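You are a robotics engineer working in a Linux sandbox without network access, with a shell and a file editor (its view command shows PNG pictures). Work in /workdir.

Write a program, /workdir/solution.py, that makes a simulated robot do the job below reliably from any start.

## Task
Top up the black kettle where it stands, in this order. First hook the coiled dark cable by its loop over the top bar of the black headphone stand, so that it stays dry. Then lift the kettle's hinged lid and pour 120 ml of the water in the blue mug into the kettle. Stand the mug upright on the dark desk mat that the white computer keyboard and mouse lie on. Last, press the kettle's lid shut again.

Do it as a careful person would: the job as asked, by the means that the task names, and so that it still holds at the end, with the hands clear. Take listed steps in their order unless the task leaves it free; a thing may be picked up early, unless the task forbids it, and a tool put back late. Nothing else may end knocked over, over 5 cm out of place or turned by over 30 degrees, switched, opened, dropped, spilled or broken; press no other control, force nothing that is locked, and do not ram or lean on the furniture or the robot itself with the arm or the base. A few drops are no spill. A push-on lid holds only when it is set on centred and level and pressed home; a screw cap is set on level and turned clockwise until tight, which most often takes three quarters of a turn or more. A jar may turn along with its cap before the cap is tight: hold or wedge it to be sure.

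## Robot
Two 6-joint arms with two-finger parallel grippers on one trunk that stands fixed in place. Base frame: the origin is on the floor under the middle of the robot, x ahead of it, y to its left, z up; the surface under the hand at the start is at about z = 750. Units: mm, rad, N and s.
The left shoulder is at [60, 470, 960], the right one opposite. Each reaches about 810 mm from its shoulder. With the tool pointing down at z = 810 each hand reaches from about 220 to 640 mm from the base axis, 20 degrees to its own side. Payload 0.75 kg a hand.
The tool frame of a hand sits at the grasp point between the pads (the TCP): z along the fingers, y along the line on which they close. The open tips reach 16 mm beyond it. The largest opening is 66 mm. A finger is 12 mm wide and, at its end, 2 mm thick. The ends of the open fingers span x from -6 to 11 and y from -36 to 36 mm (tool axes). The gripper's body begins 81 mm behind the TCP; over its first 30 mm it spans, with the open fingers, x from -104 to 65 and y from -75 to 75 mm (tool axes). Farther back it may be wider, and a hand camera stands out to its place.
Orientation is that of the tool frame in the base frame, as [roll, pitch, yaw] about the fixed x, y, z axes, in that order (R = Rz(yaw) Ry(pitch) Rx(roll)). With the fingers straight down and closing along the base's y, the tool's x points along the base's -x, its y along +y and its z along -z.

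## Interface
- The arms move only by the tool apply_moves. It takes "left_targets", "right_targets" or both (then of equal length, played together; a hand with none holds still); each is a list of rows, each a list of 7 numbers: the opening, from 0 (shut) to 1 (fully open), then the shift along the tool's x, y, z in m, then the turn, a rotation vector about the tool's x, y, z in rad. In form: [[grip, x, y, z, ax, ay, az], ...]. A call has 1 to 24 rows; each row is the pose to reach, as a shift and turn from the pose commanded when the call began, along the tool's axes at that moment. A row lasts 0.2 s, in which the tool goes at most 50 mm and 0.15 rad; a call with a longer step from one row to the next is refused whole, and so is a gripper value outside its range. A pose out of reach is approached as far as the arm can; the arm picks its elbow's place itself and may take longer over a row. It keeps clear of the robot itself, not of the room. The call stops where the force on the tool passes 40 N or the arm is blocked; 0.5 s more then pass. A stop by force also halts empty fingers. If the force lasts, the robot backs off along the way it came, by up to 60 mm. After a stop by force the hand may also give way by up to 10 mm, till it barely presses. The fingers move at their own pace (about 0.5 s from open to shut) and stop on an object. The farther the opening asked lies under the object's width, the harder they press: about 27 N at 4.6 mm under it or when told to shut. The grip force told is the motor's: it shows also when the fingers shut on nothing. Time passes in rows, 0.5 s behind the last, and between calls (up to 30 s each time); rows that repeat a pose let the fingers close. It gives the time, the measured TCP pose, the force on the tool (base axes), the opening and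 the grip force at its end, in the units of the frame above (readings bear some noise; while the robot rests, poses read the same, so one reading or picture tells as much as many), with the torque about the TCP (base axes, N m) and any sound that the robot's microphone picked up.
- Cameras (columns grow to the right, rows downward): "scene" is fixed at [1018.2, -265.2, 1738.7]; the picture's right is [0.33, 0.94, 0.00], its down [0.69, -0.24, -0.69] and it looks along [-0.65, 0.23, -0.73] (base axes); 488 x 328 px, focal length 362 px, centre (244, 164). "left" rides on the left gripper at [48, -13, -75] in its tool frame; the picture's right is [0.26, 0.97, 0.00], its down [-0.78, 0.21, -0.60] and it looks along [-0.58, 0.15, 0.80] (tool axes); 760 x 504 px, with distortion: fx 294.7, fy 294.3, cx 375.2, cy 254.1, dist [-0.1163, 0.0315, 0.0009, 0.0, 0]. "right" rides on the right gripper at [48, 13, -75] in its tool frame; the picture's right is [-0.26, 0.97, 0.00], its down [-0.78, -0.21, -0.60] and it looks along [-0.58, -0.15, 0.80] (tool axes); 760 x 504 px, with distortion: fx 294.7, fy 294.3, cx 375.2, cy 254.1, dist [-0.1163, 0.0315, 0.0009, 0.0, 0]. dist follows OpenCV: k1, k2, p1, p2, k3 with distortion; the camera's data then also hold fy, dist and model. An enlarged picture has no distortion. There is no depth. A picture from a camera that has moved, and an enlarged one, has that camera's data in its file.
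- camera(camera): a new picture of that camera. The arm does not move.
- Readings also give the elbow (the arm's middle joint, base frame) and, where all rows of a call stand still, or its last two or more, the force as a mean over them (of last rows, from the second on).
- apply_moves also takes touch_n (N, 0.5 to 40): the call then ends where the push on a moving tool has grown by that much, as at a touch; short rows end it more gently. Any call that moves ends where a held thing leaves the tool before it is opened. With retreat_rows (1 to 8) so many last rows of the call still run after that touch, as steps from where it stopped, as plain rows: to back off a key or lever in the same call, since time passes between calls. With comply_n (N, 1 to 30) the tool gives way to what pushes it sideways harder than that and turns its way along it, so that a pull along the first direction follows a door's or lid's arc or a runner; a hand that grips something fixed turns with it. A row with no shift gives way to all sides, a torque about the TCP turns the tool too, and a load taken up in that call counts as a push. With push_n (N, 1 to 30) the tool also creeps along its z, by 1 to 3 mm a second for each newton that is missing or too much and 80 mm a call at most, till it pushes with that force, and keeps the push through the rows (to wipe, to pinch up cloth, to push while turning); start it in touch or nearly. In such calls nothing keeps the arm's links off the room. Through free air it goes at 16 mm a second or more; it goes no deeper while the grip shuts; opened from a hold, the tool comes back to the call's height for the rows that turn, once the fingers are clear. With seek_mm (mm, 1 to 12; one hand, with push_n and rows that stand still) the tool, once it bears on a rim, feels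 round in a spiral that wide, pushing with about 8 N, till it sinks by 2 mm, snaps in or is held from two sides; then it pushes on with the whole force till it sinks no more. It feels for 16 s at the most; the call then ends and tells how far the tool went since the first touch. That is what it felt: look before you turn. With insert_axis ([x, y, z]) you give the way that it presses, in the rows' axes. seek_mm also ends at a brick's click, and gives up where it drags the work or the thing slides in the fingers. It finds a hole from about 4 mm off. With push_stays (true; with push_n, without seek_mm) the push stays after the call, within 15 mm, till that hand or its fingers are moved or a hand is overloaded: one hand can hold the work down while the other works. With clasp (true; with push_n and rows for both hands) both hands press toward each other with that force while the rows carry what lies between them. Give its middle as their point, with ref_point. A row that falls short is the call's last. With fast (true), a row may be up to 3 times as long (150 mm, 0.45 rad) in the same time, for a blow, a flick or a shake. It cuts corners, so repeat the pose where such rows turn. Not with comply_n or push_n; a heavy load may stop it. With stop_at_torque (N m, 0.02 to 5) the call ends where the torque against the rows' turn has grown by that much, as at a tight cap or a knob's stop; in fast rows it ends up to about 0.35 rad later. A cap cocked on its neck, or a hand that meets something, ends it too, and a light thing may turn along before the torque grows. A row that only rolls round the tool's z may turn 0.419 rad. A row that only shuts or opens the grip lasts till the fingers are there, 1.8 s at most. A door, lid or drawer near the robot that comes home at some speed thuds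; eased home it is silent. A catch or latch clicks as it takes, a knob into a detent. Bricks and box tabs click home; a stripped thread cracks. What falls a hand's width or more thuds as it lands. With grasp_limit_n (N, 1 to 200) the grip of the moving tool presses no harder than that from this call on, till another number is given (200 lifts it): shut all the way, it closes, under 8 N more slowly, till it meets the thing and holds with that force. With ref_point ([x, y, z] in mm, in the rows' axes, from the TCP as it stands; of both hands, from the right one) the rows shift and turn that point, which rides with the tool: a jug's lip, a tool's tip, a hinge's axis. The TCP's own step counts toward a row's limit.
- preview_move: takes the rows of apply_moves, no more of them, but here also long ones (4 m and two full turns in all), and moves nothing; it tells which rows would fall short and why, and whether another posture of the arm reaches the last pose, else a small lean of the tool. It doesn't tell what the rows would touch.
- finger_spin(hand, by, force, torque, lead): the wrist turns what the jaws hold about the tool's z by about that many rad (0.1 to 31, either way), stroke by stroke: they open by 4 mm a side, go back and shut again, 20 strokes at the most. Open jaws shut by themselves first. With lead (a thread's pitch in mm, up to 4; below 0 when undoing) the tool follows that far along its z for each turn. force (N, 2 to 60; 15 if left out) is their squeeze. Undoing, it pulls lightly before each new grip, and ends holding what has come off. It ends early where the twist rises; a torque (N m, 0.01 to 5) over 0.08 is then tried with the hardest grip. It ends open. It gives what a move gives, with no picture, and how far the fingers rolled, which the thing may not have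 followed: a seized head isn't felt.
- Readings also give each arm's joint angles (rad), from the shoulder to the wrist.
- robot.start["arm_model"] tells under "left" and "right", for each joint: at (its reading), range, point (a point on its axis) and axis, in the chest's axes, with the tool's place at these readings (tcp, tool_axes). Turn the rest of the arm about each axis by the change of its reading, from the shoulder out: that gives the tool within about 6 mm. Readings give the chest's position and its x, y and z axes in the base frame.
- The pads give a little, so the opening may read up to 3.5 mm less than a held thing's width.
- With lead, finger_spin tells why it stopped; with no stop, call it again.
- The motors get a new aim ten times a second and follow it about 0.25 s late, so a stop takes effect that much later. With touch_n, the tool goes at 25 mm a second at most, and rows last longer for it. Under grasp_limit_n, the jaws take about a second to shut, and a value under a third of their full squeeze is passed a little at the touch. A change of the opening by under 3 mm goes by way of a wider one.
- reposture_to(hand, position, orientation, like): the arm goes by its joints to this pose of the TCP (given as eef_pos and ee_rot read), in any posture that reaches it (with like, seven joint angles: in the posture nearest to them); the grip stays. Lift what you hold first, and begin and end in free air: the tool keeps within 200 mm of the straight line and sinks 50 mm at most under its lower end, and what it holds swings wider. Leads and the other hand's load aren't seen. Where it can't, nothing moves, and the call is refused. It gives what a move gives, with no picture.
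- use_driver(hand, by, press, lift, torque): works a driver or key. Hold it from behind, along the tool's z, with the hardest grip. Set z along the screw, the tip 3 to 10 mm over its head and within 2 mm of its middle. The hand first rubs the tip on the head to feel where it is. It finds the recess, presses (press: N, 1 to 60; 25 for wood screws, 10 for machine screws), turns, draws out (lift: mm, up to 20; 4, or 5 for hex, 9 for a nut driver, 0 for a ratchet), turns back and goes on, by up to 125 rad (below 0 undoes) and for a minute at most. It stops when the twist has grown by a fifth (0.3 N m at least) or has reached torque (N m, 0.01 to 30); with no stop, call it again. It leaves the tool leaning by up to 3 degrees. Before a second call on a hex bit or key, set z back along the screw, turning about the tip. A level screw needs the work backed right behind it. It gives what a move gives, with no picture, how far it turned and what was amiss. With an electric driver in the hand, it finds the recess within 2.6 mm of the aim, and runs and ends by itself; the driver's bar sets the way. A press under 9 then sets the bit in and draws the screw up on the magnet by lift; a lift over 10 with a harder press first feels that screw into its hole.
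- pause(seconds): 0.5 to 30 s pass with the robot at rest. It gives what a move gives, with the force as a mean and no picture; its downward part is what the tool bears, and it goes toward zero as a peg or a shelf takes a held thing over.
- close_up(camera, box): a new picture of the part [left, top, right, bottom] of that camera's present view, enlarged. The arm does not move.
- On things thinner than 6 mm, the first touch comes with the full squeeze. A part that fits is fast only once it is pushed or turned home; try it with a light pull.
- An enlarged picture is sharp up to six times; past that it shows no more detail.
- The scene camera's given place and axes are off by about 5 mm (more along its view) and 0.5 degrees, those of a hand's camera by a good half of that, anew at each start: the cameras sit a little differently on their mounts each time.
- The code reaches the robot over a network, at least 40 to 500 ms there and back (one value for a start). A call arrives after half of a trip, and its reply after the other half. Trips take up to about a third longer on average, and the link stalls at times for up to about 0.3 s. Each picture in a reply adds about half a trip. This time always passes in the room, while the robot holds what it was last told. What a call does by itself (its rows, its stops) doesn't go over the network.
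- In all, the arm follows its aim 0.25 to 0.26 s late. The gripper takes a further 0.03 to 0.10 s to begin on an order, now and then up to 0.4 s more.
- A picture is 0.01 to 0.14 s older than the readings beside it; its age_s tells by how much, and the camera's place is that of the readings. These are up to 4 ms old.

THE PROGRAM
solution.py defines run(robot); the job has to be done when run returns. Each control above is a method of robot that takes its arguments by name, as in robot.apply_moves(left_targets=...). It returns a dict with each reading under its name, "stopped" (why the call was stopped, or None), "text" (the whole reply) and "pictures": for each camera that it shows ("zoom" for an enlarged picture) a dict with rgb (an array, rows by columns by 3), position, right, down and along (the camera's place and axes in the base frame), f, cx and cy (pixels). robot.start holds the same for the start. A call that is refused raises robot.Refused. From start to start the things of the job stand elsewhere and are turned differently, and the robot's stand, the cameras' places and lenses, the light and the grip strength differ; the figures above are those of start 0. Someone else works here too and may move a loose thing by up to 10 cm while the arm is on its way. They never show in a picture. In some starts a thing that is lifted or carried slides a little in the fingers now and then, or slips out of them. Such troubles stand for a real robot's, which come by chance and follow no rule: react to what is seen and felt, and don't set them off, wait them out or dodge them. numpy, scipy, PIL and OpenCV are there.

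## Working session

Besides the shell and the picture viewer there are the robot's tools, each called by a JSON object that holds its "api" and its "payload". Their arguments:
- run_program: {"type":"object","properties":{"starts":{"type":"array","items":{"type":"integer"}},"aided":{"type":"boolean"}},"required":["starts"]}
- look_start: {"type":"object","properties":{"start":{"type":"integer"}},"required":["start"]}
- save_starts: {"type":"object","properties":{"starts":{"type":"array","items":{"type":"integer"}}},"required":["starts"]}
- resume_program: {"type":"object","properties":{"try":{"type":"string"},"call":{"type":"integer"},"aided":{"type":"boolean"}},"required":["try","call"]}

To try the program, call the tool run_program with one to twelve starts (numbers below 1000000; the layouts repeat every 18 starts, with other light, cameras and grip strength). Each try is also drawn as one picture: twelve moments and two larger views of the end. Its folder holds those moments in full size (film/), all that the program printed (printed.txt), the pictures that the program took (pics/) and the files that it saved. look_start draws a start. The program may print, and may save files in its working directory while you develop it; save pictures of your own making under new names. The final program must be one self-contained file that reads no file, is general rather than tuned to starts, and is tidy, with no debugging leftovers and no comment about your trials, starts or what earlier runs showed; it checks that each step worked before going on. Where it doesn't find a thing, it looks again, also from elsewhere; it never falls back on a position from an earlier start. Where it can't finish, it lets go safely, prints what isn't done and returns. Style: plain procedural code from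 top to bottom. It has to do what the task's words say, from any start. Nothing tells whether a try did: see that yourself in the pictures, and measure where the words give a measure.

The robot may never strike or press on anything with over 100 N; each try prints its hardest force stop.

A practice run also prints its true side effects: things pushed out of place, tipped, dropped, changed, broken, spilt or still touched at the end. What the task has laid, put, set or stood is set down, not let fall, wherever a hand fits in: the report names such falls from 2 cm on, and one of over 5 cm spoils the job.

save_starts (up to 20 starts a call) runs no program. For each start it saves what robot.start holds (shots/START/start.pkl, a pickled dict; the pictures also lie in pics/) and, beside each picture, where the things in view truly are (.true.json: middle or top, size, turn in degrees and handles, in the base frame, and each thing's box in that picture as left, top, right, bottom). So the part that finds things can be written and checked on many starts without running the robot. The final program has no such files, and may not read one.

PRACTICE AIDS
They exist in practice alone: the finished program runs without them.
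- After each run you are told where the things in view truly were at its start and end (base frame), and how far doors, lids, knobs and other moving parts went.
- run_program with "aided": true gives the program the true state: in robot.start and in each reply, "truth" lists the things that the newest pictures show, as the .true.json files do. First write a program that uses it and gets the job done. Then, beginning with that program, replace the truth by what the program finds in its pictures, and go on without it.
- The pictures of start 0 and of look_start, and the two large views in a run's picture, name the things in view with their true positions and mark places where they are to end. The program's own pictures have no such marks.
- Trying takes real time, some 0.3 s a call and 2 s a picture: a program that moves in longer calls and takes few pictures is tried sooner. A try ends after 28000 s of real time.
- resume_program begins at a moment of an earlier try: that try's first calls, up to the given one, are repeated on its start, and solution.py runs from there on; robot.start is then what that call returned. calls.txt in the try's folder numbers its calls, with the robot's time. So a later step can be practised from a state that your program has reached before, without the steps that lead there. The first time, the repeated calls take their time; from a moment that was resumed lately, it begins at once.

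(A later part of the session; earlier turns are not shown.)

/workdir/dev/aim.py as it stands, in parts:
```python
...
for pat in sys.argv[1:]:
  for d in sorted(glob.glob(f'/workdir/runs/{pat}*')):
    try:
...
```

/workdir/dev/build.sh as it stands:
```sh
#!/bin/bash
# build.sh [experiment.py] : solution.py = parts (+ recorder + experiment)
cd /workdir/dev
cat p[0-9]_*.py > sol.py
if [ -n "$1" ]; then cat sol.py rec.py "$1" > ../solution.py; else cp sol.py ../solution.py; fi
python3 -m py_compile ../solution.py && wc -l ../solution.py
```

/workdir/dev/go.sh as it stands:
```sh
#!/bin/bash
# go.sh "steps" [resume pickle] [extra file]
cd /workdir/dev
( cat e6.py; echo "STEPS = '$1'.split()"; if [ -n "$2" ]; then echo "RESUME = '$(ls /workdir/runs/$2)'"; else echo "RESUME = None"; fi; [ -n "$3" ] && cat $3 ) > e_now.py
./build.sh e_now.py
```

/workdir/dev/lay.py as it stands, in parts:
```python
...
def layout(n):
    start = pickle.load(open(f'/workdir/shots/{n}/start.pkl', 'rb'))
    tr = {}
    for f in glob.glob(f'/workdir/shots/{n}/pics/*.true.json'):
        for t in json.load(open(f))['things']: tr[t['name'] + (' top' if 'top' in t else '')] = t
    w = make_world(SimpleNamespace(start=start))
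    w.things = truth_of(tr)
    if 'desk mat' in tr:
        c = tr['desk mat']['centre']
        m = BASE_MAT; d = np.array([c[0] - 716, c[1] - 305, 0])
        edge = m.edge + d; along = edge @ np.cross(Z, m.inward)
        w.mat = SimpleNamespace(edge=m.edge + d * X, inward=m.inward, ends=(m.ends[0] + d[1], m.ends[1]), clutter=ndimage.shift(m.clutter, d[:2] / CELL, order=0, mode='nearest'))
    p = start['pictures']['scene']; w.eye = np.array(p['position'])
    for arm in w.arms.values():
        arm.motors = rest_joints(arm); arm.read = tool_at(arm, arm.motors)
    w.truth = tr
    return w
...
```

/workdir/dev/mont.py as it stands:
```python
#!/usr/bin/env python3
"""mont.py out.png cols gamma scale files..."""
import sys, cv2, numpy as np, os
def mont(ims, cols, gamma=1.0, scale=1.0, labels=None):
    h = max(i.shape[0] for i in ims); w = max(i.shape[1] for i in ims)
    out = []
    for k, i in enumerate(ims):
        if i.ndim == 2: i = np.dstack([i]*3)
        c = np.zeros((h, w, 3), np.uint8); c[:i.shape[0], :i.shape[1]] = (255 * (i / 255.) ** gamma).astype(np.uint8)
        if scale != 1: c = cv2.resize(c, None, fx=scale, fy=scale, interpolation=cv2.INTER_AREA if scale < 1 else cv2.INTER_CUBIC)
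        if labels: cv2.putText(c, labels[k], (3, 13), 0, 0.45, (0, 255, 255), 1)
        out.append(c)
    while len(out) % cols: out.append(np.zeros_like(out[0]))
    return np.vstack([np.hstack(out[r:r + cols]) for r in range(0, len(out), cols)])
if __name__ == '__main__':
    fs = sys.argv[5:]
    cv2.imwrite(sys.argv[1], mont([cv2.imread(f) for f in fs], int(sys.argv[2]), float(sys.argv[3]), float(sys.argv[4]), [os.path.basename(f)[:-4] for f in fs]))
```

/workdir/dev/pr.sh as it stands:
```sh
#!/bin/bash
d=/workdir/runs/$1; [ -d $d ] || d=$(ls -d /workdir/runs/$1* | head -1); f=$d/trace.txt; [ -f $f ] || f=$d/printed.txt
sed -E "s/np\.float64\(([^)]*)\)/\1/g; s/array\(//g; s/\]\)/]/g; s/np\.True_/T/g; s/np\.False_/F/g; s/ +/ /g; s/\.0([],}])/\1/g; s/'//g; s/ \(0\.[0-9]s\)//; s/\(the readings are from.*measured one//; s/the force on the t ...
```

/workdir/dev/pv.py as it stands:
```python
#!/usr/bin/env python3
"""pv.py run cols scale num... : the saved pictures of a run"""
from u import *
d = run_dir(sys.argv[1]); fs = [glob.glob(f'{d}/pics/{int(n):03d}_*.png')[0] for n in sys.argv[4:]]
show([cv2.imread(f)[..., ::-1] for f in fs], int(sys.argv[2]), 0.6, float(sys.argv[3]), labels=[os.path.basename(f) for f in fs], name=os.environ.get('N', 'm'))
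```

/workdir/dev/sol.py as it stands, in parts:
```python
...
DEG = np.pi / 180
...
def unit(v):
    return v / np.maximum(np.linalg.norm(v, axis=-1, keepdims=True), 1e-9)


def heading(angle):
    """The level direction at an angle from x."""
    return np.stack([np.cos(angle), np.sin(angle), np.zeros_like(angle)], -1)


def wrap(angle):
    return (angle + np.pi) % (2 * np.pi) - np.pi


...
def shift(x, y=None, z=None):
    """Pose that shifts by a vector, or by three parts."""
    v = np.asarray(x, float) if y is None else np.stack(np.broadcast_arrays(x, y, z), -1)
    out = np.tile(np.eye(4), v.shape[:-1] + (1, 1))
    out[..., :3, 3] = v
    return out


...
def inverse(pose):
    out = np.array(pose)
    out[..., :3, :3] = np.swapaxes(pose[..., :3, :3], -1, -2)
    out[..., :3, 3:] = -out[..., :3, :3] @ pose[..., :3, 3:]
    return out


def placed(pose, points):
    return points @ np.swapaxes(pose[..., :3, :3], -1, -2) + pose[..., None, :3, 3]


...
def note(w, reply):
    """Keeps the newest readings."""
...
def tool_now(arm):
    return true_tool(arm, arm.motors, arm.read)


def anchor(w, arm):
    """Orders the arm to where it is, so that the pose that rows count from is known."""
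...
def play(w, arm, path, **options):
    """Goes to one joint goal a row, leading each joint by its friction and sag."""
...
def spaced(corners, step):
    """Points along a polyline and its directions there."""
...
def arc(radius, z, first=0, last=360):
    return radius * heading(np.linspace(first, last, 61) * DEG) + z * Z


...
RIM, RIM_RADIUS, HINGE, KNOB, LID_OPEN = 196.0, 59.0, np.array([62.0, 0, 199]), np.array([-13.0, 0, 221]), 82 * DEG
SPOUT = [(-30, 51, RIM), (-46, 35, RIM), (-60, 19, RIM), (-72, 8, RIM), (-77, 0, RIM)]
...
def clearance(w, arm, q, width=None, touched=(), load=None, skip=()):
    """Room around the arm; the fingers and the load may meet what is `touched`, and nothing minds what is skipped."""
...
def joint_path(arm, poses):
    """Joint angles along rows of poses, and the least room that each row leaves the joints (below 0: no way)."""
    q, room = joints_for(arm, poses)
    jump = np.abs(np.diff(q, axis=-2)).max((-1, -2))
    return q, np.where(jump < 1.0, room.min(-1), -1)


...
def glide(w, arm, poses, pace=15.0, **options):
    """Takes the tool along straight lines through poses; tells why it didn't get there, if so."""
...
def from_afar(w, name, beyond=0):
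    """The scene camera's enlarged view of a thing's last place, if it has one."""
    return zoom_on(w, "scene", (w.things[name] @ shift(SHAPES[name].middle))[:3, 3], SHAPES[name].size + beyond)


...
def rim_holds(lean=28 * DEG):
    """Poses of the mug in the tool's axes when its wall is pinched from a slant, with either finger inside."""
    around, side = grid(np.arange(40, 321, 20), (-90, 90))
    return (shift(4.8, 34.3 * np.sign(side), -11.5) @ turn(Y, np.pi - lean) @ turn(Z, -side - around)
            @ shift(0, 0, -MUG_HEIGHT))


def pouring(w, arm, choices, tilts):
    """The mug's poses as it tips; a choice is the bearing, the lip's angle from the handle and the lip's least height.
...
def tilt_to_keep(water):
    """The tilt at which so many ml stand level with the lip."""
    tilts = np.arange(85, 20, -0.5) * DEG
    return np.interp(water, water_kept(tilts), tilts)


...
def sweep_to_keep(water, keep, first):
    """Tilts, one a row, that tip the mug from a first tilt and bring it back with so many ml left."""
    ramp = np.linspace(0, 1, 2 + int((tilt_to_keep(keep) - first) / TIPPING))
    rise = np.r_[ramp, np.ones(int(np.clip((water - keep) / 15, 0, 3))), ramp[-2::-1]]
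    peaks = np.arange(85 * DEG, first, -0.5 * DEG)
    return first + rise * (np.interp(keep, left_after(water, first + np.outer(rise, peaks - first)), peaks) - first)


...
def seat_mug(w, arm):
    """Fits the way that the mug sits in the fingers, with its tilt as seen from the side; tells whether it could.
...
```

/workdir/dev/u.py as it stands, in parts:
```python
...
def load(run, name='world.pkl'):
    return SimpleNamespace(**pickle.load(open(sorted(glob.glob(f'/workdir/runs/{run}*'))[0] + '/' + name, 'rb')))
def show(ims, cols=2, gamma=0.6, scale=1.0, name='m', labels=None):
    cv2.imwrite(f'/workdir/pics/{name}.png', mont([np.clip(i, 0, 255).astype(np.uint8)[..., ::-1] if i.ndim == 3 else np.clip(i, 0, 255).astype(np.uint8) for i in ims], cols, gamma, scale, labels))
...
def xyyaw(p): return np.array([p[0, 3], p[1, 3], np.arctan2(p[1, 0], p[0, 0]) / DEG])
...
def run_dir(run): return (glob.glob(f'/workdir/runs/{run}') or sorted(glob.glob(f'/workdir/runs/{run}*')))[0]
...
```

```bash
cd /workdir/dev; cat p5_look.py; sed -n '/^def fit_kettle/,/^def swings/p' p7_lid.py | head -60; sed -n '/^def fit_mug/,/^def water_level/p' p3_things.py
```

```text
# ---------------------------------------------------------------- choosing poses, and looking again
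# Choices are weighed by their worth: 0 for a perfect one, less for a worse one, minus infinity for an impossible one.

def grid(*axes):
    """All combinations of angles given in degrees."""
    return [part.ravel() * DEG for part in np.meshgrid(*axes, indexing="ij")]


def ranked(worth, count):
    """Indices of the best few that are possible at all."""
    best = np.argsort(-worth)[:count]
    return best[np.isfinite(worth[best])]


def ease(room, enough):
    """A cost for too little room: 0 with enough of it, -1 with none, and impossible below that."""
    return np.where(room > 0, -(1 - np.minimum(room / enough, 1)) ** 2, -np.inf)


SURE = 0.45   # the support from which a thing counts as seen


def nearest_arm(w, name):
    return min(w.arms.values(), key=lambda arm: np.linalg.norm(arm.shoulder - w.things[name][:3, 3]))


def other_arm(w, arm):
    return next(other for other in w.arms.values() if other is not arm)


def rest(w, arm):
    if np.abs(joints_now(arm) - rest_joints(arm)).max() < 4 * DEG:
        return
    if not (travel(w, arm, rest_joints(arm)) or travel(w, arm, rest_joints(arm))):
        raise RuntimeError(f"the {arm.hand} arm finds no way back")


def watch(w, arm, target, distance, elevations=(50, 65, 80), bearings=range(0, 360, 30)):
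    """A view of a target by the hand's camera from one of these directions; None if the arm can't get there."""
    bearing, elevation, roll = grid(bearings, elevations, np.arange(0, 360, 30))
    toward = np.cos(elevation)[:, None] * heading(bearing) + np.sin(elevation)[:, None] * Z
    way = unit(distance * Z - w.on_tool[arm.hand][:3, 3])
    askew = shift(0, 0, distance) @ turn(unit(np.cross(way, Z)), np.arccos(way[2])) @ shift(0, 0, -distance)
    q, room = joints_for(arm, aimed(target + distance * toward, target, roll) @ askew)
    sight = target + np.linspace(65, distance, 7)[:, None] * toward[:, None]
    blocked = behind_balls(in_the_way(other_arm(w, arm), arm.hand), sight[:, -1], target)
    for shape, pose in parts_of(w, "kettle", w.things["kettle"]):
        blocked |= distance_to(shape, placed(inverse(pose), sight)).min(-1) < 22
    worth = (ease(room, 15 * DEG) + ease(clearance(w, arm, q) - 15, 25)
             - 0.15 * np.abs(q - joints_now(arm)).max(-1) - blocked)
    for k in ranked(worth, 3):
        if travel(w, arm, q[k], 20 if arm.load else 45):
            return take(w, arm.hand)
    return None


def refit(w, name, view):
    """A thing's pose as a view shows it about where it was; None if it doesn't."""
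    pose = fit_standing(w, name, [view], w.things[name], (7, 4, 2.5, 1.5), (8, 8, 2, 0.1))
    if name != "mug":
        return pose if support([view], parts_of(w, name, pose), blockers_for(w, name), 1.5) > SURE else None
    mug, rim, _ = fit_mug(view, pose, (5, 3, 1.5), (0.002, 0.002))
    return by_handle([view], shift(mug[:3, 3] - pose[:3, 3]) @ pose, blockers_for(w, name)) if rim > 0.3 else None


def from_afar(w, name, beyond=0):
    """The scene camera's enlarged view of a thing's last place, if it has one."""
    return zoom_on(w, "scene", (w.things[name] @ shift(SHAPES[name].middle))[:3, 3], SHAPES[name].size + beyond)


def confirm(w, name, view):
    """Whether a thing is still about where it was: the hand's view fits it anew, or the scene camera vouches for it."""
    pose = refit(w, name, view)
    if pose is not None:
        w.things[name] = pose
        return True
    afar = from_afar(w, name)
    pose = refit(w, name, afar) if afar else None
    return pose is not None and np.all(np.less(gap(pose, w.things[name]), (8, 12 * DEG)))


def look_near(w, arm, name):
    """Whether the scene camera or the hand's, which goes round till it sees it, finds a thing near its last place."""
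    near, found = w.things[name][:3, 3], False
    for number, side in enumerate((0, 0, 90, 270, 180, 45, 315)):
        aim = w.things[name][:3, 3] + SHAPES[name].middle[2] * Z + (not found) * 50 * heading(side * DEG)
        bearings = np.arange(0, 360, 30) if number < 3 else side + np.arange(120, 241, 30)
        view = watch(w, arm, aim, 170 + SHAPES[name].size, bearings=bearings) if number else take(w, arm.hand)
        pose, share = search(w, name, [seen for seen in (view, from_afar(w, name, 90)) if seen], near)
        if share > SURE:
            w.things[name], found = pose, True
            if view and support([view], parts_of(w, name, pose), blockers_for(w, name), 1.5) > SURE:
                break
    return found


def look_for(w, arm, name):
    """Finds a thing anew, near where it was last or else anywhere on the desk."""
    if look_near(w, arm, name):
        return
    rest(w, arm)
    pose, _ = search(w, name, scan_desk(w))
    if pose is not None:
        w.things[name] = pose
    if pose is None or not look_near(w, arm, name):
        raise RuntimeError(f"the {name} can't be found")


def find_things(w):
    """Finds the mat and the things in the survey, and takes further views while anything is missing."""
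    names = ("kettle", "mug", "stand", "cable")
    spots = [(x, y, DESK + 60) for x in (330, 520) for y in (-380, 280, -120, 60)]
    while True:
        if w.mat is None:
            w.mat = find_mat(w)
            if w.mat:
                calibrate(w)
        for name in names:
            if name not in w.things:
                pose, share = search(w, name, w.views)
                if share > SURE:
                    w.things[name] = pose
        missing = [name for name in names if name not in w.things] + ["mat"] * (w.mat is None)
        if not missing:
            return
        if not spots:
            raise RuntimeError("can't find the " + " or the ".join(missing))
        for spot in (spots.pop(0), spots.pop(0)):
            arm = w.arms["left" if spot[1] > 0 else "right"]
            goal = joints_for(arm, aimed(np.array([spot[0] - 60, 0.7 * spot[1] - 110 * arm.side, 1100]), spot, 0.0))[0]
            if not follow(w, arm, joint_line(joints_now(arm), goal), 45):
                w.views.append(take(w, arm.hand))
            follow(w, arm, joint_line(joints_now(arm), rest_joints(arm)), 45)


def close_in(w, arm, name, stages):
    """Takes the hand through poses given in a thing's axes, looking before each whether the thing is still there."""
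    planned, way = w.things[name], []
    if not travel(w, arm, joints_for(arm, planned @ stages[0])[0]):
        return False
    for number, stage in enumerate(stages[1:], 2):
        way.append(tool_now(arm))
        if (not confirm(w, name, take(w, arm.hand)) or gap(planned, w.things[name])[1] > 25 * DEG
                or glide(w, arm, w.things[name] @ stage, 10, learn=number < len(stages))
                or gap(tool_now(arm), w.things[name] @ stage)[0] > 9):
            glide(w, arm, way[::-1], 12, learn=False)
            return False
    return True


def fit_kettle(w, view):
    """Fits the kettle's place and the angle of its lid to a view, if it shows them; in doubt the lid is as it was."""
    def parts(x):
        kettle = shift(x[:3]) @ body @ turn(Z, x[3])
        return [(KETTLE, kettle), (LID, lid_pose(kettle, angle + x[4]))]
    body, angle, blockers = w.things["kettle"], w.lid, blockers_for(w, "kettle")
    body = parts(fit_outline([view], lambda x: parts(x)[:1], [8, 8, 2, 0.1, 0.1], (7, 4, 2.5), blockers))[0][1]
    angle = max(np.arange(0, 86, 2) * DEG,
                key=lambda a: lid_support(view, body, a) + 0.15 * np.exp(-((a - w.lid) / 0.3) ** 2))
    x = fit_outline([view], parts, [4, 4, 2, 0.05, 0.05], (4, 2.5, 1.5), blockers)
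    if support([view], parts(x), blockers, 1.5) < SURE - 0.05:
        return False
    w.things["kettle"], w.lid = parts(x)[0][1], angle + x[4]
    return True


def swing_lid(w, last):
    """Tries to take the lid by its knob to an angle, and lets go; gives the arm that did it."""
    for arm in w.arms.values():
        rest(w, arm)
    plans = {hand: swings(w, arm, w.lid, last) for hand, arm in w.arms.items()}
    arm = w.arms[max(plans, key=lambda hand: plans[hand][0])]
    worth, choice = plans[arm.hand]
    if not np.isfinite(worth):
        raise RuntimeError("neither arm can work the kettle's lid")
    poses = knob_poses(np.eye(4), choice, np.linspace(w.lid, last, 12))
    arm.opening = KNOB_OPENING
    if close_in(w, arm, "kettle", poses[0] @ shift(0, 0, np.array([-75.0, -35, 0]))):
        gripped = 15 < grip(w, arm, 0, grasp_limit_n=10) < 29
        if gripped and not glide(w, arm, w.things["kettle"] @ poses[1:], 8, learn=False):
            w.lid = last
        grip(w, arm, KNOB_OPENING, grasp_limit_n=200)
        glide(w, arm, tool_now(arm) @ shift(0, 0, -50), 10)
    return arm


def open_lid(w):
    for _ in range(4):
        arm = swing_lid(w, LID_OPEN - 2 * DEG)
        see_lid(w, arm)
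        if w.lid > LID_WIDE:
            return rest(w, arm)
    raise RuntimeError("the kettle's lid doesn't open")


def press_lid(w, arm):
    """Presses the knob straight down with the shut fingertips."""
    tilt, around = grid((0, 12, 24), np.arange(0, 360, 15))
    tips = shift(KNOB + 3 * Z) @ turn(Z, around) @ turn(Y, np.pi + tilt) @ shift(-1.5, 0, -16)
    stages = shift(0, 0, np.array([50.0, 15, 2])) @ tips[:, None]
    q, room = joint_path(arm, w.things["kettle"] @ stages)
    worth = ease(room, 25 * DEG) + ease(clearance(w, arm, q, 0, touched=["lid"]).min(-1) - 3, 15) - 2 * tilt ** 2
    arm.opening = 0
    for k in ranked(worth - 0.1 * np.abs(q[:, 0] - joints_now(arm)).max(-1), 1):
        if close_in(w, arm, "kettle", stages[k]):
            over = tool_now(arm)
            glide(w, arm, shift(0, 0, -10) @ over, 2, learn=False)
            glide(w, arm, shift(0, 0, 50) @ over, 10)


def fit_mug(view, mug, reaches, tilts, axis=X):
    """Fits the mug's place and tilt to a view; also gives the shares of its rim and of its whole outline that show.
    tilts: about how far it may tilt around a base axis, and across that."""
    def moved(x):
        tilt = x[0] * around + x[1] * np.cross(Z, around)
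        return mug @ shift(0, 0, 85) @ twist(np.r_[tilt, x[2:]]) @ shift(0, 0, -85)
    around = unit(axis @ mug[:3, :3] * [1, 1, 0])
    pose = moved(fit_outline([view], lambda x: [(MUG, moved(x))], [*tilts, 10, 10, 10], reaches, matcher=mug_matches))
    matches = mug_matches(view, MUG, pose, 1.5, ())
    close = matches[0][np.abs(misfits(view, pose, *matches)) < 0.7]
    return pose, np.sum(close[:, 2] > MUG_LIP[1]) / 120, len(close) / 260


def by_handle(views, mug, blockers=()):
    """The mug, turned to where its handle shows blue beside it, or else just so far that the handle is hidden."""
    angles = np.arange(-180, 180, 3) * DEG
    points = placed(turn(Z, angles), HANDLE).reshape(-1, 3)
    total, count = 0, 8
    for view in views:
        pixels, seen = in_sight(view, placed(mug, points), blockers)
        sight = points[:, None] + np.arange(-120, 121, 6.0)[:, None] * unit(eye_in(mug, view) - points)[:, None]
        seen &= distance_to(SimpleNamespace(cones=MUG.cones, rods=()), sight).min(1) > 2
        colour = np.log(sample(view.rgb, pixels) + 6.0)
        total = total + (np.clip(4 * (colour[:, 2] - colour[:, 0]) + 0.2, -1, 1) * seen).reshape(len(angles), -1).sum(1)
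        count = count + seen.reshape(len(angles), -1).sum(1)
    worth = ndimage.gaussian_filter1d(total / count, 1.5, mode="wrap") + 0.2 / (1 + (angles / 0.6) ** 2)
    return mug @ turn(Z, angles[worth.argmax()])


def circle_votes(views, circles, area):
    """For each point of an area of the desk, how clearly the views show level circles around it."""
    votes = 0
    for radius, z in circles:
        span = np.arange(-int(radius / CELL) - 4, int(radius / CELL) + 5) * CELL
        dy, dx = np.meshgrid(span, span, indexing="ij")
        band = np.exp(-0.5 * ((np.hypot(dx, dy) - radius) / 2.0) ** 2) / (dx ** 2 + dy ** 2 + 1)
        field, cover = 0, 0
        for view in views:
            pixels, seen = project(view, area + z * Z)
            if seen.any():
                edges = tensor(sample(view.rgb, pixels), 0.7)
                seen = ndimage.minimum_filter(seen, 5)
                field = field + edges[..., 1:] * (seen / (edges[..., 0] + 0.02 ** 2))[..., None]
                cover = cover + seen
        if np.any(cover):
            total = (band * (dx ** 2 + dy ** 2)).sum()
            rings = (cv2.filter2D(field[..., 0], -1, band * (dx ** 2 - dy ** 2) / total)
                     + cv2.filter2D(field[..., 1], -1, band * 2 * dx * dy / total))
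            votes = votes + rings / np.sqrt(blur(cover, radius / CELL / 2) + 1)
    return votes + np.zeros(area.shape[:2])


def likely_turns(w, name, views, spot):
    """The few poses of a thing at a spot that agree best with the views."""
    if name == "mug":
        return [by_handle(views, fit_standing(w, name, views, shift(spot), (7, 4)), blockers_for(w, name))]
    turns = shift(spot) @ turn(Z, np.arange(0, 360, 8) * DEG)
    worth = np.array([support(views, parts_of(w, name, pose), blockers_for(w, name), 4) for pose in turns])
    tops = np.flatnonzero(worth == ndimage.maximum_filter(worth, 5, mode="wrap"))
    return turns[tops[np.argsort(-worth[tops])][:2]]


def search(w, name, views, near=None, within=140):
    """The likeliest pose of a standing thing in the views and its support; near: only around this point."""
    area = PLAN[60:320, 100:-100]
    if near is not None:
        i, j = cell_of(near)
        cells = int((within + 90) / CELL)
        area = PLAN[max(i - cells, 0):i + cells, max(j - cells, 0):j + cells]
    votes = circle_votes(views, SHAPES[name].circles, area)
    peaks = (votes == ndimage.maximum_filter(votes, 9)) & (votes > 0)
    if near is not None:
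        peaks &= np.linalg.norm((area - near)[..., :2], axis=-1) < within
    if name == "cable" and "mug" in w.things:
        peaks &= np.linalg.norm((area - w.things["mug"][:3, 3])[..., :2], axis=-1) > MUG_RADIUS + COIL
    spots = area[peaks][np.argsort(-votes[peaks])]
    if name == "mug":
        blue = [max(len(mug_matches(view, MUG, shift(spot), 5, ())[0]) for view in views) for spot in spots[:12]]
        spots = spots[np.argsort(np.negative(blue), kind="stable")]
    blockers, best = blockers_for(w, name), (None, 0.0)
    for spot in spots[:3]:
        seeing = [view for view in views if project(view, spot + np.outer([0, 100, 200], Z))[1].any()]
        seeing = sorted(seeing, key=lambda view: np.linalg.norm(view.pose[:3, 3] - spot) / view.f)[:8]
        for pose in likely_turns(w, name, seeing, spot) if seeing else ():
            pose = fit_standing(w, name, seeing, pose, (7, 4, 2.5))
            best = max(best, (pose, support(seeing, parts_of(w, name, pose), blockers, 1.5)), key=lambda b: b[1])
        if best[1] > 0.6:
            break
    for view in views:
        view.cache.clear()
    return best


def find_mat(w):
    """The mat's near edge, a long, thin, dark line with the white keyboard behind it, and a map of the room on it."""
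    maps, ridge, cover = [], 0, 0
    for view in w.views:
        if view.camera != "scene":
            image, seen = from_above([view])
            seen &= ~np.array([behind_fingers(view, row) for row in PLAN])
            maps.append(np.ma.array(image[::2, ::2].mean(-1), mask=~seen[::2, ::2]))
            shade = np.log(image.mean(-1) + 3)
            before, behind = np.roll(shade, 2, 0), np.roll(shade, -2, 0)
            even = ndimage.minimum_filter(seen, 7) & (np.abs(before - behind) < 0.2) & (before < np.log(170))
            ridge, cover = ridge + even * np.clip(np.minimum(before, behind) - shade, 0, 0.15), cover + even
    ridge = blur(ridge / (cover + 1), 0.6)
    yaw, depth = np.meshgrid(np.arange(-15, 15, 0.2) * DEG, np.arange(380, 720, 1.0))
    along = np.arange(-500, 700, 4.0)
    best = np.argmax([ridge[cell_of(d * X + along[:, None] * heading(row + np.pi / 2)[:, None])].mean(-1)
                      for row, d in zip(yaw, depth[:, 0])])
    inward, edge = heading(yaw.flat[best]), depth.flat[best] * X + DESK * Z
    line = ndimage.median_filter(ridge[cell_of(edge + along[:, None] * np.cross(Z, inward))], 21)
    shown = along[line > max(0.5 * np.percentile(line, 75), 0.012)]
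    shade = np.ma.median(np.ma.stack(maps), 0).filled(255).repeat(2, 0).repeat(2, 1)
    inside = (PLAN - edge) @ inward
    dark = np.median(shade[(np.abs(inside) < 100) & (np.abs(PLAN[..., 1]) < 500)])
    white = (blur(shade, 1.5) > 2 * dark) & (inside > 0)
    if len(shown) < 100 or white[(inside < MAT_DEPTH) & (PLAN[..., 1] > shown.min())].sum() < 2000:
        return None
    return SimpleNamespace(edge=edge, inward=inward, ends=(shown.min(), shown.max()),
                           clutter=CELL * ndimage.distance_transform_edt(~white & (inside < MAT_DEPTH)))


def water_level(view, mug):
```

```bash
cd /workdir/dev; python3 pv.py 046_start334 3 1.0 137 142 153
cat > t120.py <<'E'
from u import *
import re
edge = np.vstack([spaced(e, 1.0)[0] for e in (arc(RIM_RADIUS, RIM, -120, 120), SPOUT, SPOUT * np.array([1, -1, 1]))])[:, :2]
def margin(p): return np.linalg.norm(edge - p[:2], axis=1).min()
w = load('048_start334', 'pour.pkl'); arm = w.arms['left']
note(w, {'left_eef_pos': [407.5, -61.4, 1077.8], 'left_ee_rot': [-2.363, -0.709, -2.508], 'left_joint angles': [0.82, 0.504, 0.0, 1.093, 0.806, 0.853, 1.428], 'left_width': 6.9})
tool = tool_now(arm); top = placed(tool, np.array([[6, 35, -12.]]))[0]; axis = unit(tool[:3, :3] @ [0.44, 0.01, -0.9])
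d = unit(axis * [1, 1, 0]); down = unit(np.cross(np.cross(Z, axis), axis)); lip = top + 36.3 * down * np.sign(down @ d)
K = w.things['kettle']; print('mid', top - 47.5 * axis, 'lip', lip, 'bearing', np.arctan2(d[1], d[0]) / DEG, 'kettle', xyyaw(K))
lip2 = lip - 38 * unit((arm.shoulder - K[:3, 3]) * [1, 1, 0]); print('lip in kettle', placed(inverse(K), lip2[None]), margin(placed(inverse(K), lip2[None])[0]))
print('first water at', tilt_to_keep(180) / DEG, tilt_to_keep(120) / DEG)
for above in (30, 45, 55, 80, 105):
    print(above, [round(margin(np.array([-17, 0, 0]) - (11 + 0.12 * above + 3) * heading(b * DEG))) for b in range(0, 181, 15)])
E
python3 t120.py; cat probe9.py | head -45
```

```text
mid [ 393.853  -78.562 1040.182] lip [ 364.862  -27.592 1051.824] bearing 119.63039022976255 kettle [356.34  -34.798 159.63 ]
lip in kettle [[-34.922  14.303 299.495]] 21.96978002243917
first water at 49.59559894407394 59.70214947650256
30 [32, 29, 28, 27, 28, 30, 33, 36, 41, 45, 50, 54, 58]
45 [30, 27, 26, 26, 27, 28, 32, 36, 40, 45, 49, 54, 57]
55 [29, 26, 25, 24, 25, 27, 31, 35, 40, 44, 49, 53, 55]
80 [27, 24, 22, 21, 22, 25, 29, 33, 38, 42, 47, 51, 52]
105 [25, 21, 19, 18, 20, 22, 26, 31, 36, 40, 44, 48, 49]

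def holds_of(lean, depth, x0=1.5):
    around, side = grid(np.arange(40, 321, 20), (-90, 90))
    return (shift(x0, 34.3 * np.sign(side), -depth) @ turn(Y, np.pi - lean * DEG) @ turn(Z, -side - around) @ shift(0, 0, -MUG_HEIGHT))
def probe(w):
    arm = w.arms['left']; rest(w, w.arms['right']); gauge(w, arm)
    home = w.things['mug']
    def look():
        w.robot.close_up(camera='left', box=[200, 150, 560, 390]); t = tr('mug')
        return f"F{ROBOT.last['left_finger_force']:.0f} w{arm.width} z{t['centre'][2] - 797:.0f} t{t['tilt']}"
    def seat():
        return f"top{(arm.load.pose @ shift(0, 0, 95))[2, 3]:.0f} lean{np.degrees(np.arcsin(arm.load.pose[0, 2])):.0f}"
    for n in range(16):
        lean, force = (14, -14)[n % 2], (200, 200, 200, 200, 13, 13)[n % 6]; globals()['rim_holds'] = lambda: holds_of(lean, 20)
        worth = takings(w, arm, w.things['mug']) + 0.3 * np.random.default_rng(n).random(30)
        arm.opening = RIM_OPENING
        if not close_in(w, arm, "mug", shift(0, 0, np.array([95.0, 42, 0])) @ inverse(rim_holds()[worth.argmax()])):
            print('PICK no approach'); look_for(w, arm, 'mug'); continue
        standing, hold = w.things["mug"], inverse(tool_now(arm)) @ w.things["mug"]
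        line = [f'PICK {n} {lean} w{grip(w, arm, 0, grasp_limit_n=force)}']
        arm.load = SimpleNamespace(name="mug", pose=hold)
        glide(w, arm, shift(0, 0, 18) @ tool_now(arm), 4)
        line.append(str(seat_mug(w, arm))[0] + look() + ' ' + seat())
        glide(w, arm, shift(0, 0, 40) @ righted(w.things["mug"]) @ inverse(arm.load.pose), 8)
        line.append(look())
        if arm.width > EMPTY and n >= 0:
            seat_mug(w, arm); mug = w.things['mug']; tool = inverse(arm.load.pose)
            lip = -unit((mug @ tool)[:3, 3] * [1, 1, 0] - mug[:3, 3] * [1, 1, 0]); top = mug[:3, 3] + 95 * Z
            way = np.array([shift(top + up * Z) @ turn(np.cross(Z, lip), a * DEG) @ shift(-top) @ mug @ tool for up, a in ((30, 0), (60, 12), (80, 24), (80, 36))])
            start = tool_now(arm)
            line.append(str(glide(w, arm, way, 18))[:12] + ' ' + look())
            if arm.width > EMPTY:
                glide(w, arm, np.concatenate([way[::-1], [start]]), 18); seat_mug(w, arm); line.append(look() + ' ' + seat())
        print(' | '.join(line))
        if arm.width > EMPTY:
            seat_mug(w, arm); place = shift(*home[:2, 3], DESK) @ turn(Z, xyyaw(w.things['mug'])[2] * DEG)
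            glide(w, arm, shift(0, 0, 16) @ place @ inverse(arm.load.pose), 8)
            glide(w, arm, shift(0, 0, -6) @ place @ inverse(arm.load.pose), 2.5, learn=False)
            release_mug(w, arm, place)
        else:
            release_mug(w, arm, standing); look_for(w, arm, 'mug')
```

View /workdir/pics/m.png

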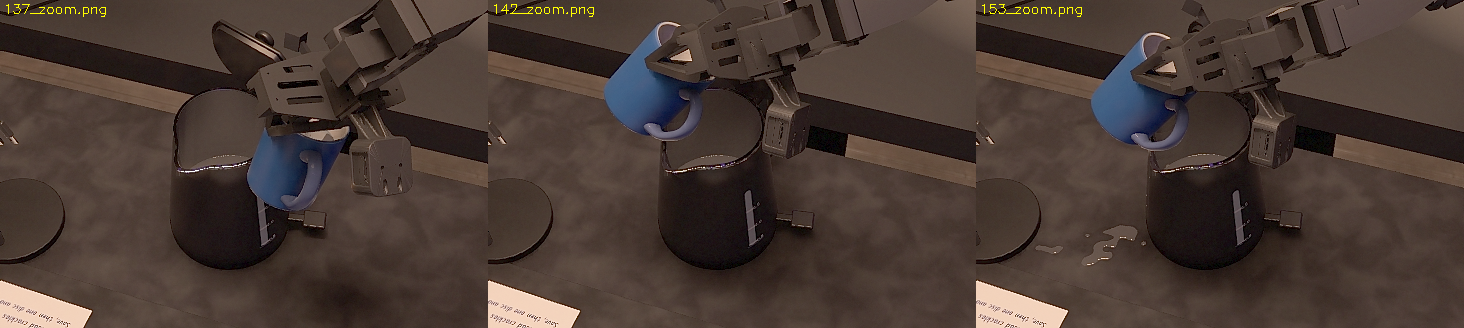

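```bash
cd /workdir/dev; cat > probe11.py <<'E'
VARIANT = {}
def probe(w):
    arm = w.arms['left']; note(w, ROBOT.start); anchor(w, arm)
    w.arms['right'].order = w.arms['right'].motors.copy()
    hold = rim_holds(26 * DEG)
    want = unit(np.array([39, 37, 0.]))
    hold = [h for h in hold if h[1, 3] > 0]
    arm.load.pose = max(hold, key=lambda h: (tool_now(arm) @ h)[:3, 0] @ want)
    seat_mug(w, arm)
    mug = w.things['mug']; axis = mug[:3, 2]
    low = -Z @ mug[:3, :3]
    choice = np.array([np.round(np.arctan2(axis[1], axis[0]) / DEG / 8) * 8 * DEG, np.arctan2(low[1], low[0]), 105.0])
    tool = inverse(arm.load.pose)
    print('choice', choice[:2] / DEG, 'aside', wrap(choice[1] - np.arctan2(tool[1, 3], tool[0, 3]) - np.pi) / DEG)
    water = 180.0
    first = 42 * DEG
    tilts = sweep_to_keep(water, 120.0, first); print(tilts / DEG)
    tools = pouring(w, arm, choice, tilts) @ inverse(arm.load.pose)
    path, room = joint_path(arm, tools); print('room', room / DEG); print((path / DEG).round(1))
    glide(w, arm, tools[0], 5)
    note(w, w.robot.pause(seconds=1.5))
    t0 = ROBOT.last['time']; play(w, arm, path[1:]); print('took', ROBOT.last['time'] - t0, 'rows', len(ROBOT.log[-1][1]['left_targets']))
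E
./go.sh probe 048_start334/take_mug.pkl probe11.py
```

```text
2188 ../solution.py
```

{"api": "resume_program", "payload": {"try": "046_start334", "call": 118}}

```text
start 334: the program ran to its end; ended at 321 s after 6 calls; force stops 0; side effects: mug blue tipped; mug blue is still touched; picture: runs/051_start334/film.png
truly, at the start (base frame, mm): coiled cable middle [248.0, -232.0, 757.0], turned -54.0 degrees; headphone stand top [423.0, -302.0, 1021.0], turned -90.0 degrees; kettle lid middle [349.0, -30.0, 949.0], turned to -0.0 degrees (shut 0.0, open 82.0); mug middle [302.0, 188.0, 797.0], turned 143.0 degrees; kettle middle [323.0, -20.0, 848.0], turned 159.0 degrees; desk mat middle [666.0, 305.0, 751.0], turned -91.0 degrees; headphone stand middle [435.0, -301.0, 891.0], turned -90.0 degrees; kettle switch middle [335.0, 79.0, 772.0], turned to -0.0 degrees (shut 0.0, open 14.0)
truly, at the end (base frame, mm): coiled cable middle [424.0, -299.0, 978.0], turned 89.0 degrees; headphone stand top [423.0, -302.0, 1021.0], turned -90.0 degrees; kettle lid middle [302.0, -12.0, 1006.0], turned to 81.8 degrees (shut 0.0, open 82.0); mug middle [400.0, -64.0, 1030.0], turned 38.0 degrees; kettle middle [322.0, -20.0, 848.0], turned 159.0 degrees; desk mat middle [666.0, 305.0, 751.0], turned -91.0 degrees; kettle switch middle [335.0, 79.0, 772.0], turned to 0.0 degrees (shut 0.0, open 14.0); headphone stand middle [435.0, -301.0, 891.0], turned -90.0 degrees
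truly, parts that move: kettle lid turns from 0 (shut) to 82 (open) degrees: -0 at the start, -0 to 81.8 on the way, 81.8 at the end; kettle switch turns from 0 (shut) to 14 (open) degrees: -0 at the start, -0 to -0 on the way, 0 at the end; right alt key slides from 0 (shut) to 2 (open) mm: -0 at the start, -0 to -0 on the way, -0 at the end; menu key slides from 0 (shut) to 2 (open) mm: -0 at the start, -0 to -0 on the way, -0 at the end; space key slides from 0 (shut) to 2 (open) mm: -0 at the start, -0 to -0 on the way, -0 at the end; right ctrl key slides from 0 (shut) to 2 (open) mm: -0 at the start, -0 to -0 on the way, -0 at the end; number pad comma key slides from 0 (shut) to 2 (open) mm: -0 at the start, -0 to -0 on the way, -0 at the end; number pad point key slides from 0 (shut) to 2 (open) mm: -0 at the start, -0 to -0 on the way, -0 at the end
```

```bash
cd /workdir/dev; ./pr.sh 051 | grep -v fit_mug
```

```text
== probe
 [3] seat_mug left -> (True 42.3 [6. 34. -12.] [0.44 0.02 -0.9 ] w 6.6 bend 51 F 16 {[296 185 848] 147 t5})
choice [120. 85.2] aside -35.3
 [3] sweep_to_keep 180.0 120.0 0.7330382858376184 -> 64.0
[42. 47.5 53.0 58.5 64.0 64.0 64.0 64.0 58.5 53.0 47.5 42. ]
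room 10.0
[[47.5 28.4 63.2 47.4 46.1 82.8]
 [47.5 29.5 63.4 53.9 41.9 75.4]
 [47.5 30. 64.7 62.4 38.2 65.9]
 [47.5 29.9 67.1 73.3 35.4 53.7]
 [47.2 28.5 72.1 87.2 34.3 38.2]
 [47.2 28.5 72.1 87.2 34.3 38.2]
 [47.2 28.5 72.1 87.2 34.3 38.2]
 [47.2 28.5 72.1 87.2 34.3 38.2]
 [47.5 29.9 67.1 73.3 35.4 53.7]
 [47.5 30. 64.7 62.4 38.2 65.9]
 [47.5 29.5 63.4 53.9 41.9 75.4]
 [47.5 28.4 63.2 47.4 46.1 82.8]]
 [4] glide 5 left -> ([-0.56 0.3  -4.7 ] F [17.7 -17.3 1.6] w 6.6)
took 3.0 rows 11
CHECKPOINT probe call 6
```

```bash
cd /workdir/dev; python3 - <<'E'
s = open('probe11.py').read()
s = s[:s.index("    water = 180.0")] + '''    water, first = 180.0, 42 * DEG
    for keep in (120.0, 60.0):
        tilts = sweep_to_keep(water, keep, first); water = keep
        tools = shift(AHEAD * heading(choice[0])) @ pouring(w, arm, choice, tilts) @ inverse(arm.load.pose)
        path, room = joint_path(arm, tools)
        glide(w, arm, tools[0], 5)
        note(w, w.robot.pause(seconds=1.5))
        print(play(w, arm, path[1:]), 'room', room / DEG, 'clear', clearance(w, arm, path, 14).min())
        from_afar(w, 'kettle', 40)
'''
open('probe11.py', 'w').write(s.replace('VARIANT = {}', 'AHEAD = -8'))
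E
./go.sh probe 048_start334/take_mug.pkl probe11.py
```

```text
2189 ../solution.py
```

{"api": "resume_program", "payload": {"try": "046_start334", "call": 118}}

```text
start 334: the program ran to its end; ended at 330 s after 11 calls; force stops 0; side effects: mug blue tipped; mug blue is still touched; picture: runs/052_start334/film.png
truly, at the start (base frame, mm): coiled cable middle [248.0, -232.0, 757.0], turned -54.0 degrees; headphone stand top [423.0, -302.0, 1021.0], turned -90.0 degrees; kettle lid middle [349.0, -30.0, 949.0], turned to -0.0 degrees (shut 0.0, open 82.0); mug middle [302.0, 188.0, 797.0], turned 143.0 degrees; kettle middle [323.0, -20.0, 848.0], turned 159.0 degrees; desk mat middle [666.0, 305.0, 751.0], turned -91.0 degrees; headphone stand middle [435.0, -301.0, 891.0], turned -90.0 degrees; kettle switch middle [335.0, 79.0, 772.0], turned to -0.0 degrees (shut 0.0, open 14.0)
truly, at the end (base frame, mm): coiled cable middle [424.0, -299.0, 978.0], turned 89.0 degrees; headphone stand top [423.0, -302.0, 1021.0], turned -90.0 degrees; kettle lid middle [302.0, -12.0, 1006.0], turned to 81.8 degrees (shut 0.0, open 82.0); mug middle [407.0, -72.0, 1033.0], turned 37.0 degrees; kettle middle [322.0, -20.0, 848.0], turned 159.0 degrees; desk mat middle [666.0, 305.0, 751.0], turned -91.0 degrees; kettle switch middle [335.0, 79.0, 772.0], turned to 0.0 degrees (shut 0.0, open 14.0); headphone stand middle [435.0, -301.0, 891.0], turned -90.0 degrees
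truly, parts that move: kettle lid turns from 0 (shut) to 82 (open) degrees: -0 at the start, -0 to 81.8 on the way, 81.8 at the end; kettle switch turns from 0 (shut) to 14 (open) degrees: -0 at the start, -0 to -0 on the way, 0 at the end
```

```bash
cd /workdir/dev; sed -i 's/^AHEAD = .*/AHEAD = 22/' probe11.py; ./go.sh probe 048_start334/take_mug.pkl probe11.py
```

```text
2189 ../solution.py
```

{"api": "resume_program", "payload": {"try": "046_start334", "call": 118}}

```text
start 334: the program ran to its end; ended at 331 s after 11 calls; force stops 0; side effects: mug blue tipped; mug blue is still touched; picture: runs/053_start334/film.png
truly, at the start (base frame, mm): coiled cable middle [248.0, -232.0, 757.0], turned -54.0 degrees; headphone stand top [423.0, -302.0, 1021.0], turned -90.0 degrees; kettle lid middle [349.0, -30.0, 949.0], turned to -0.0 degrees (shut 0.0, open 82.0); mug middle [302.0, 188.0, 797.0], turned 143.0 degrees; kettle middle [323.0, -20.0, 848.0], turned 159.0 degrees; desk mat middle [666.0, 305.0, 751.0], turned -91.0 degrees; headphone stand middle [435.0, -301.0, 891.0], turned -90.0 degrees; kettle switch middle [335.0, 79.0, 772.0], turned to -0.0 degrees (shut 0.0, open 14.0)
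truly, at the end (base frame, mm): coiled cable middle [424.0, -299.0, 978.0], turned 89.0 degrees; headphone stand top [423.0, -302.0, 1021.0], turned -90.0 degrees; kettle lid middle [302.0, -12.0, 1006.0], turned to 81.8 degrees (shut 0.0, open 82.0); mug middle [388.0, -47.0, 1039.0], turned 37.0 degrees; kettle middle [322.0, -20.0, 848.0], turned 159.0 degrees; desk mat middle [666.0, 305.0, 751.0], turned -91.0 degrees; kettle switch middle [335.0, 79.0, 772.0], turned to 0.0 degrees (shut 0.0, open 14.0); headphone stand middle [435.0, -301.0, 891.0], turned -90.0 degrees
truly, parts that move: kettle lid turns from 0 (shut) to 82 (open) degrees: -0 at the start, -0 to 81.8 on the way, 81.8 at the end; kettle switch turns from 0 (shut) to 14 (open) degrees: -0 at the start, -0 to -0 on the way, 0 at the end
```

```bash
cd /workdir/dev; ./build.sh; for r in 052 053; do ./pr.sh $r | grep -E "room|STOP|glide"; done; python3 - <<'E'
from u import *
fs = [f for r in ('052', '053') for f in sorted(glob.glob(run_dir(r) + '/pics/*zoom.png'))[-2:]]
show([cv2.imread(f)[..., ::-1] for f in fs], 4, 0.6, 0.8, labels=[f[14:17] + f[-13:] for f in fs])
E
```

```text
2060 ../solution.py
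 [4] glide 5 left -> ([-2.55 1.05 0.84] F [-19.1 20.5 -11.8] w 6.6)
None room 7.200956312345274 clear 31.3
 [8] glide 5 left -> ([1.26 -0.67 -7.22] F [-2.4 2.8 -14.8] w 6.5)
None room 7.200956312345274 clear 20.4
 [4] glide 5 left -> ([1.57 0.37 -9.17] F [20.4 -21.1 -0.2] w 6.6)
None room 16.3 clear 12.3
 [8] glide 5 left -> ([-0.08 1.42 -0.01] F [-4.9 3.7 -8.5] w 6.5)
None room 16.3 clear 5.0317023693938125
```

View /workdir/pics/m.png

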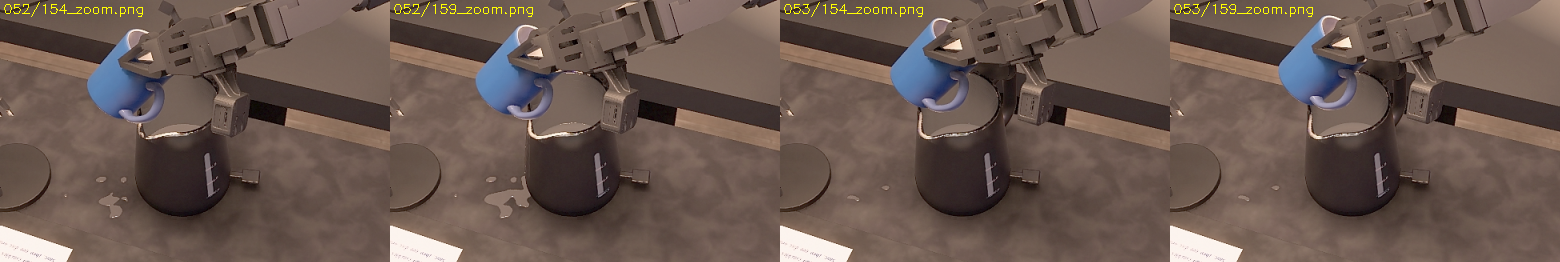

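```bash
cd /workdir/dev; cat > drops.py <<'E'
from u import *
ims, labels = [], []
for pat in sys.argv[1:]:
  for d in sorted(glob.glob(f'/workdir/runs/{pat}*')):
    best = None
    for f in sorted(glob.glob(d + '/pics/*zoom.json')):
        j = json.load(open(f))
        if j['position'][2] > 1400 and int(os.path.basename(f)[:3]) > 100:
            prev = f.replace(os.path.basename(f)[:3], '%03d' % (int(os.path.basename(f)[:3]) - 1))
            if os.path.exists(prev) and json.load(open(prev))['position'][2] > 1400: best = f
    if best: ims.append(cv2.imread(best.replace('.json', '.png'))[..., ::-1]); labels.append(d.split('start')[-1])
show(ims, 4, 0.55, 0.8, labels=labels)
E
python3 drops.py 046_start31 046_start33[0-3] 048_start[23][03][13]; grep -l "take_to_pour\|best_pouring" t1[01]*.py t9*.py lay.py; cat lay.py | head -30
```

```text
t113.py
t114.py
t116.py
from u import *
BASE_MAT = load('017_start0', 'open_lid.pkl').mat
def layout(n):
    start = pickle.load(open(f'/workdir/shots/{n}/start.pkl', 'rb'))
    tr = {}
    for f in glob.glob(f'/workdir/shots/{n}/pics/*.true.json'):
        for t in json.load(open(f))['things']: tr[t['name'] + (' top' if 'top' in t else '')] = t
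    w = make_world(SimpleNamespace(start=start))
    w.things = truth_of(tr)
    if 'desk mat' in tr:
        c = tr['desk mat']['centre']
        m = BASE_MAT; d = np.array([c[0] - 716, c[1] - 305, 0])
        edge = m.edge + d; along = edge @ np.cross(Z, m.inward)
        w.mat = SimpleNamespace(edge=m.edge + d * X, inward=m.inward, ends=(m.ends[0] + d[1], m.ends[1]), clutter=ndimage.shift(m.clutter, d[:2] / CELL, order=0, mode='nearest'))
    p = start['pictures']['scene']; w.eye = np.array(p['position'])
    for arm in w.arms.values():
        arm.motors = rest_joints(arm); arm.read = tool_at(arm, arm.motors)
    w.truth = tr
    return w
if __name__ == '__main__':
    for n in range(18):
        w = layout(n)
        print(n, {k: xyyaw(p).round().astype(int).tolist() for k, p in w.things.items()}, w.mat and (w.mat.edge[0].round(), w.mat.ends), w.eye)
```

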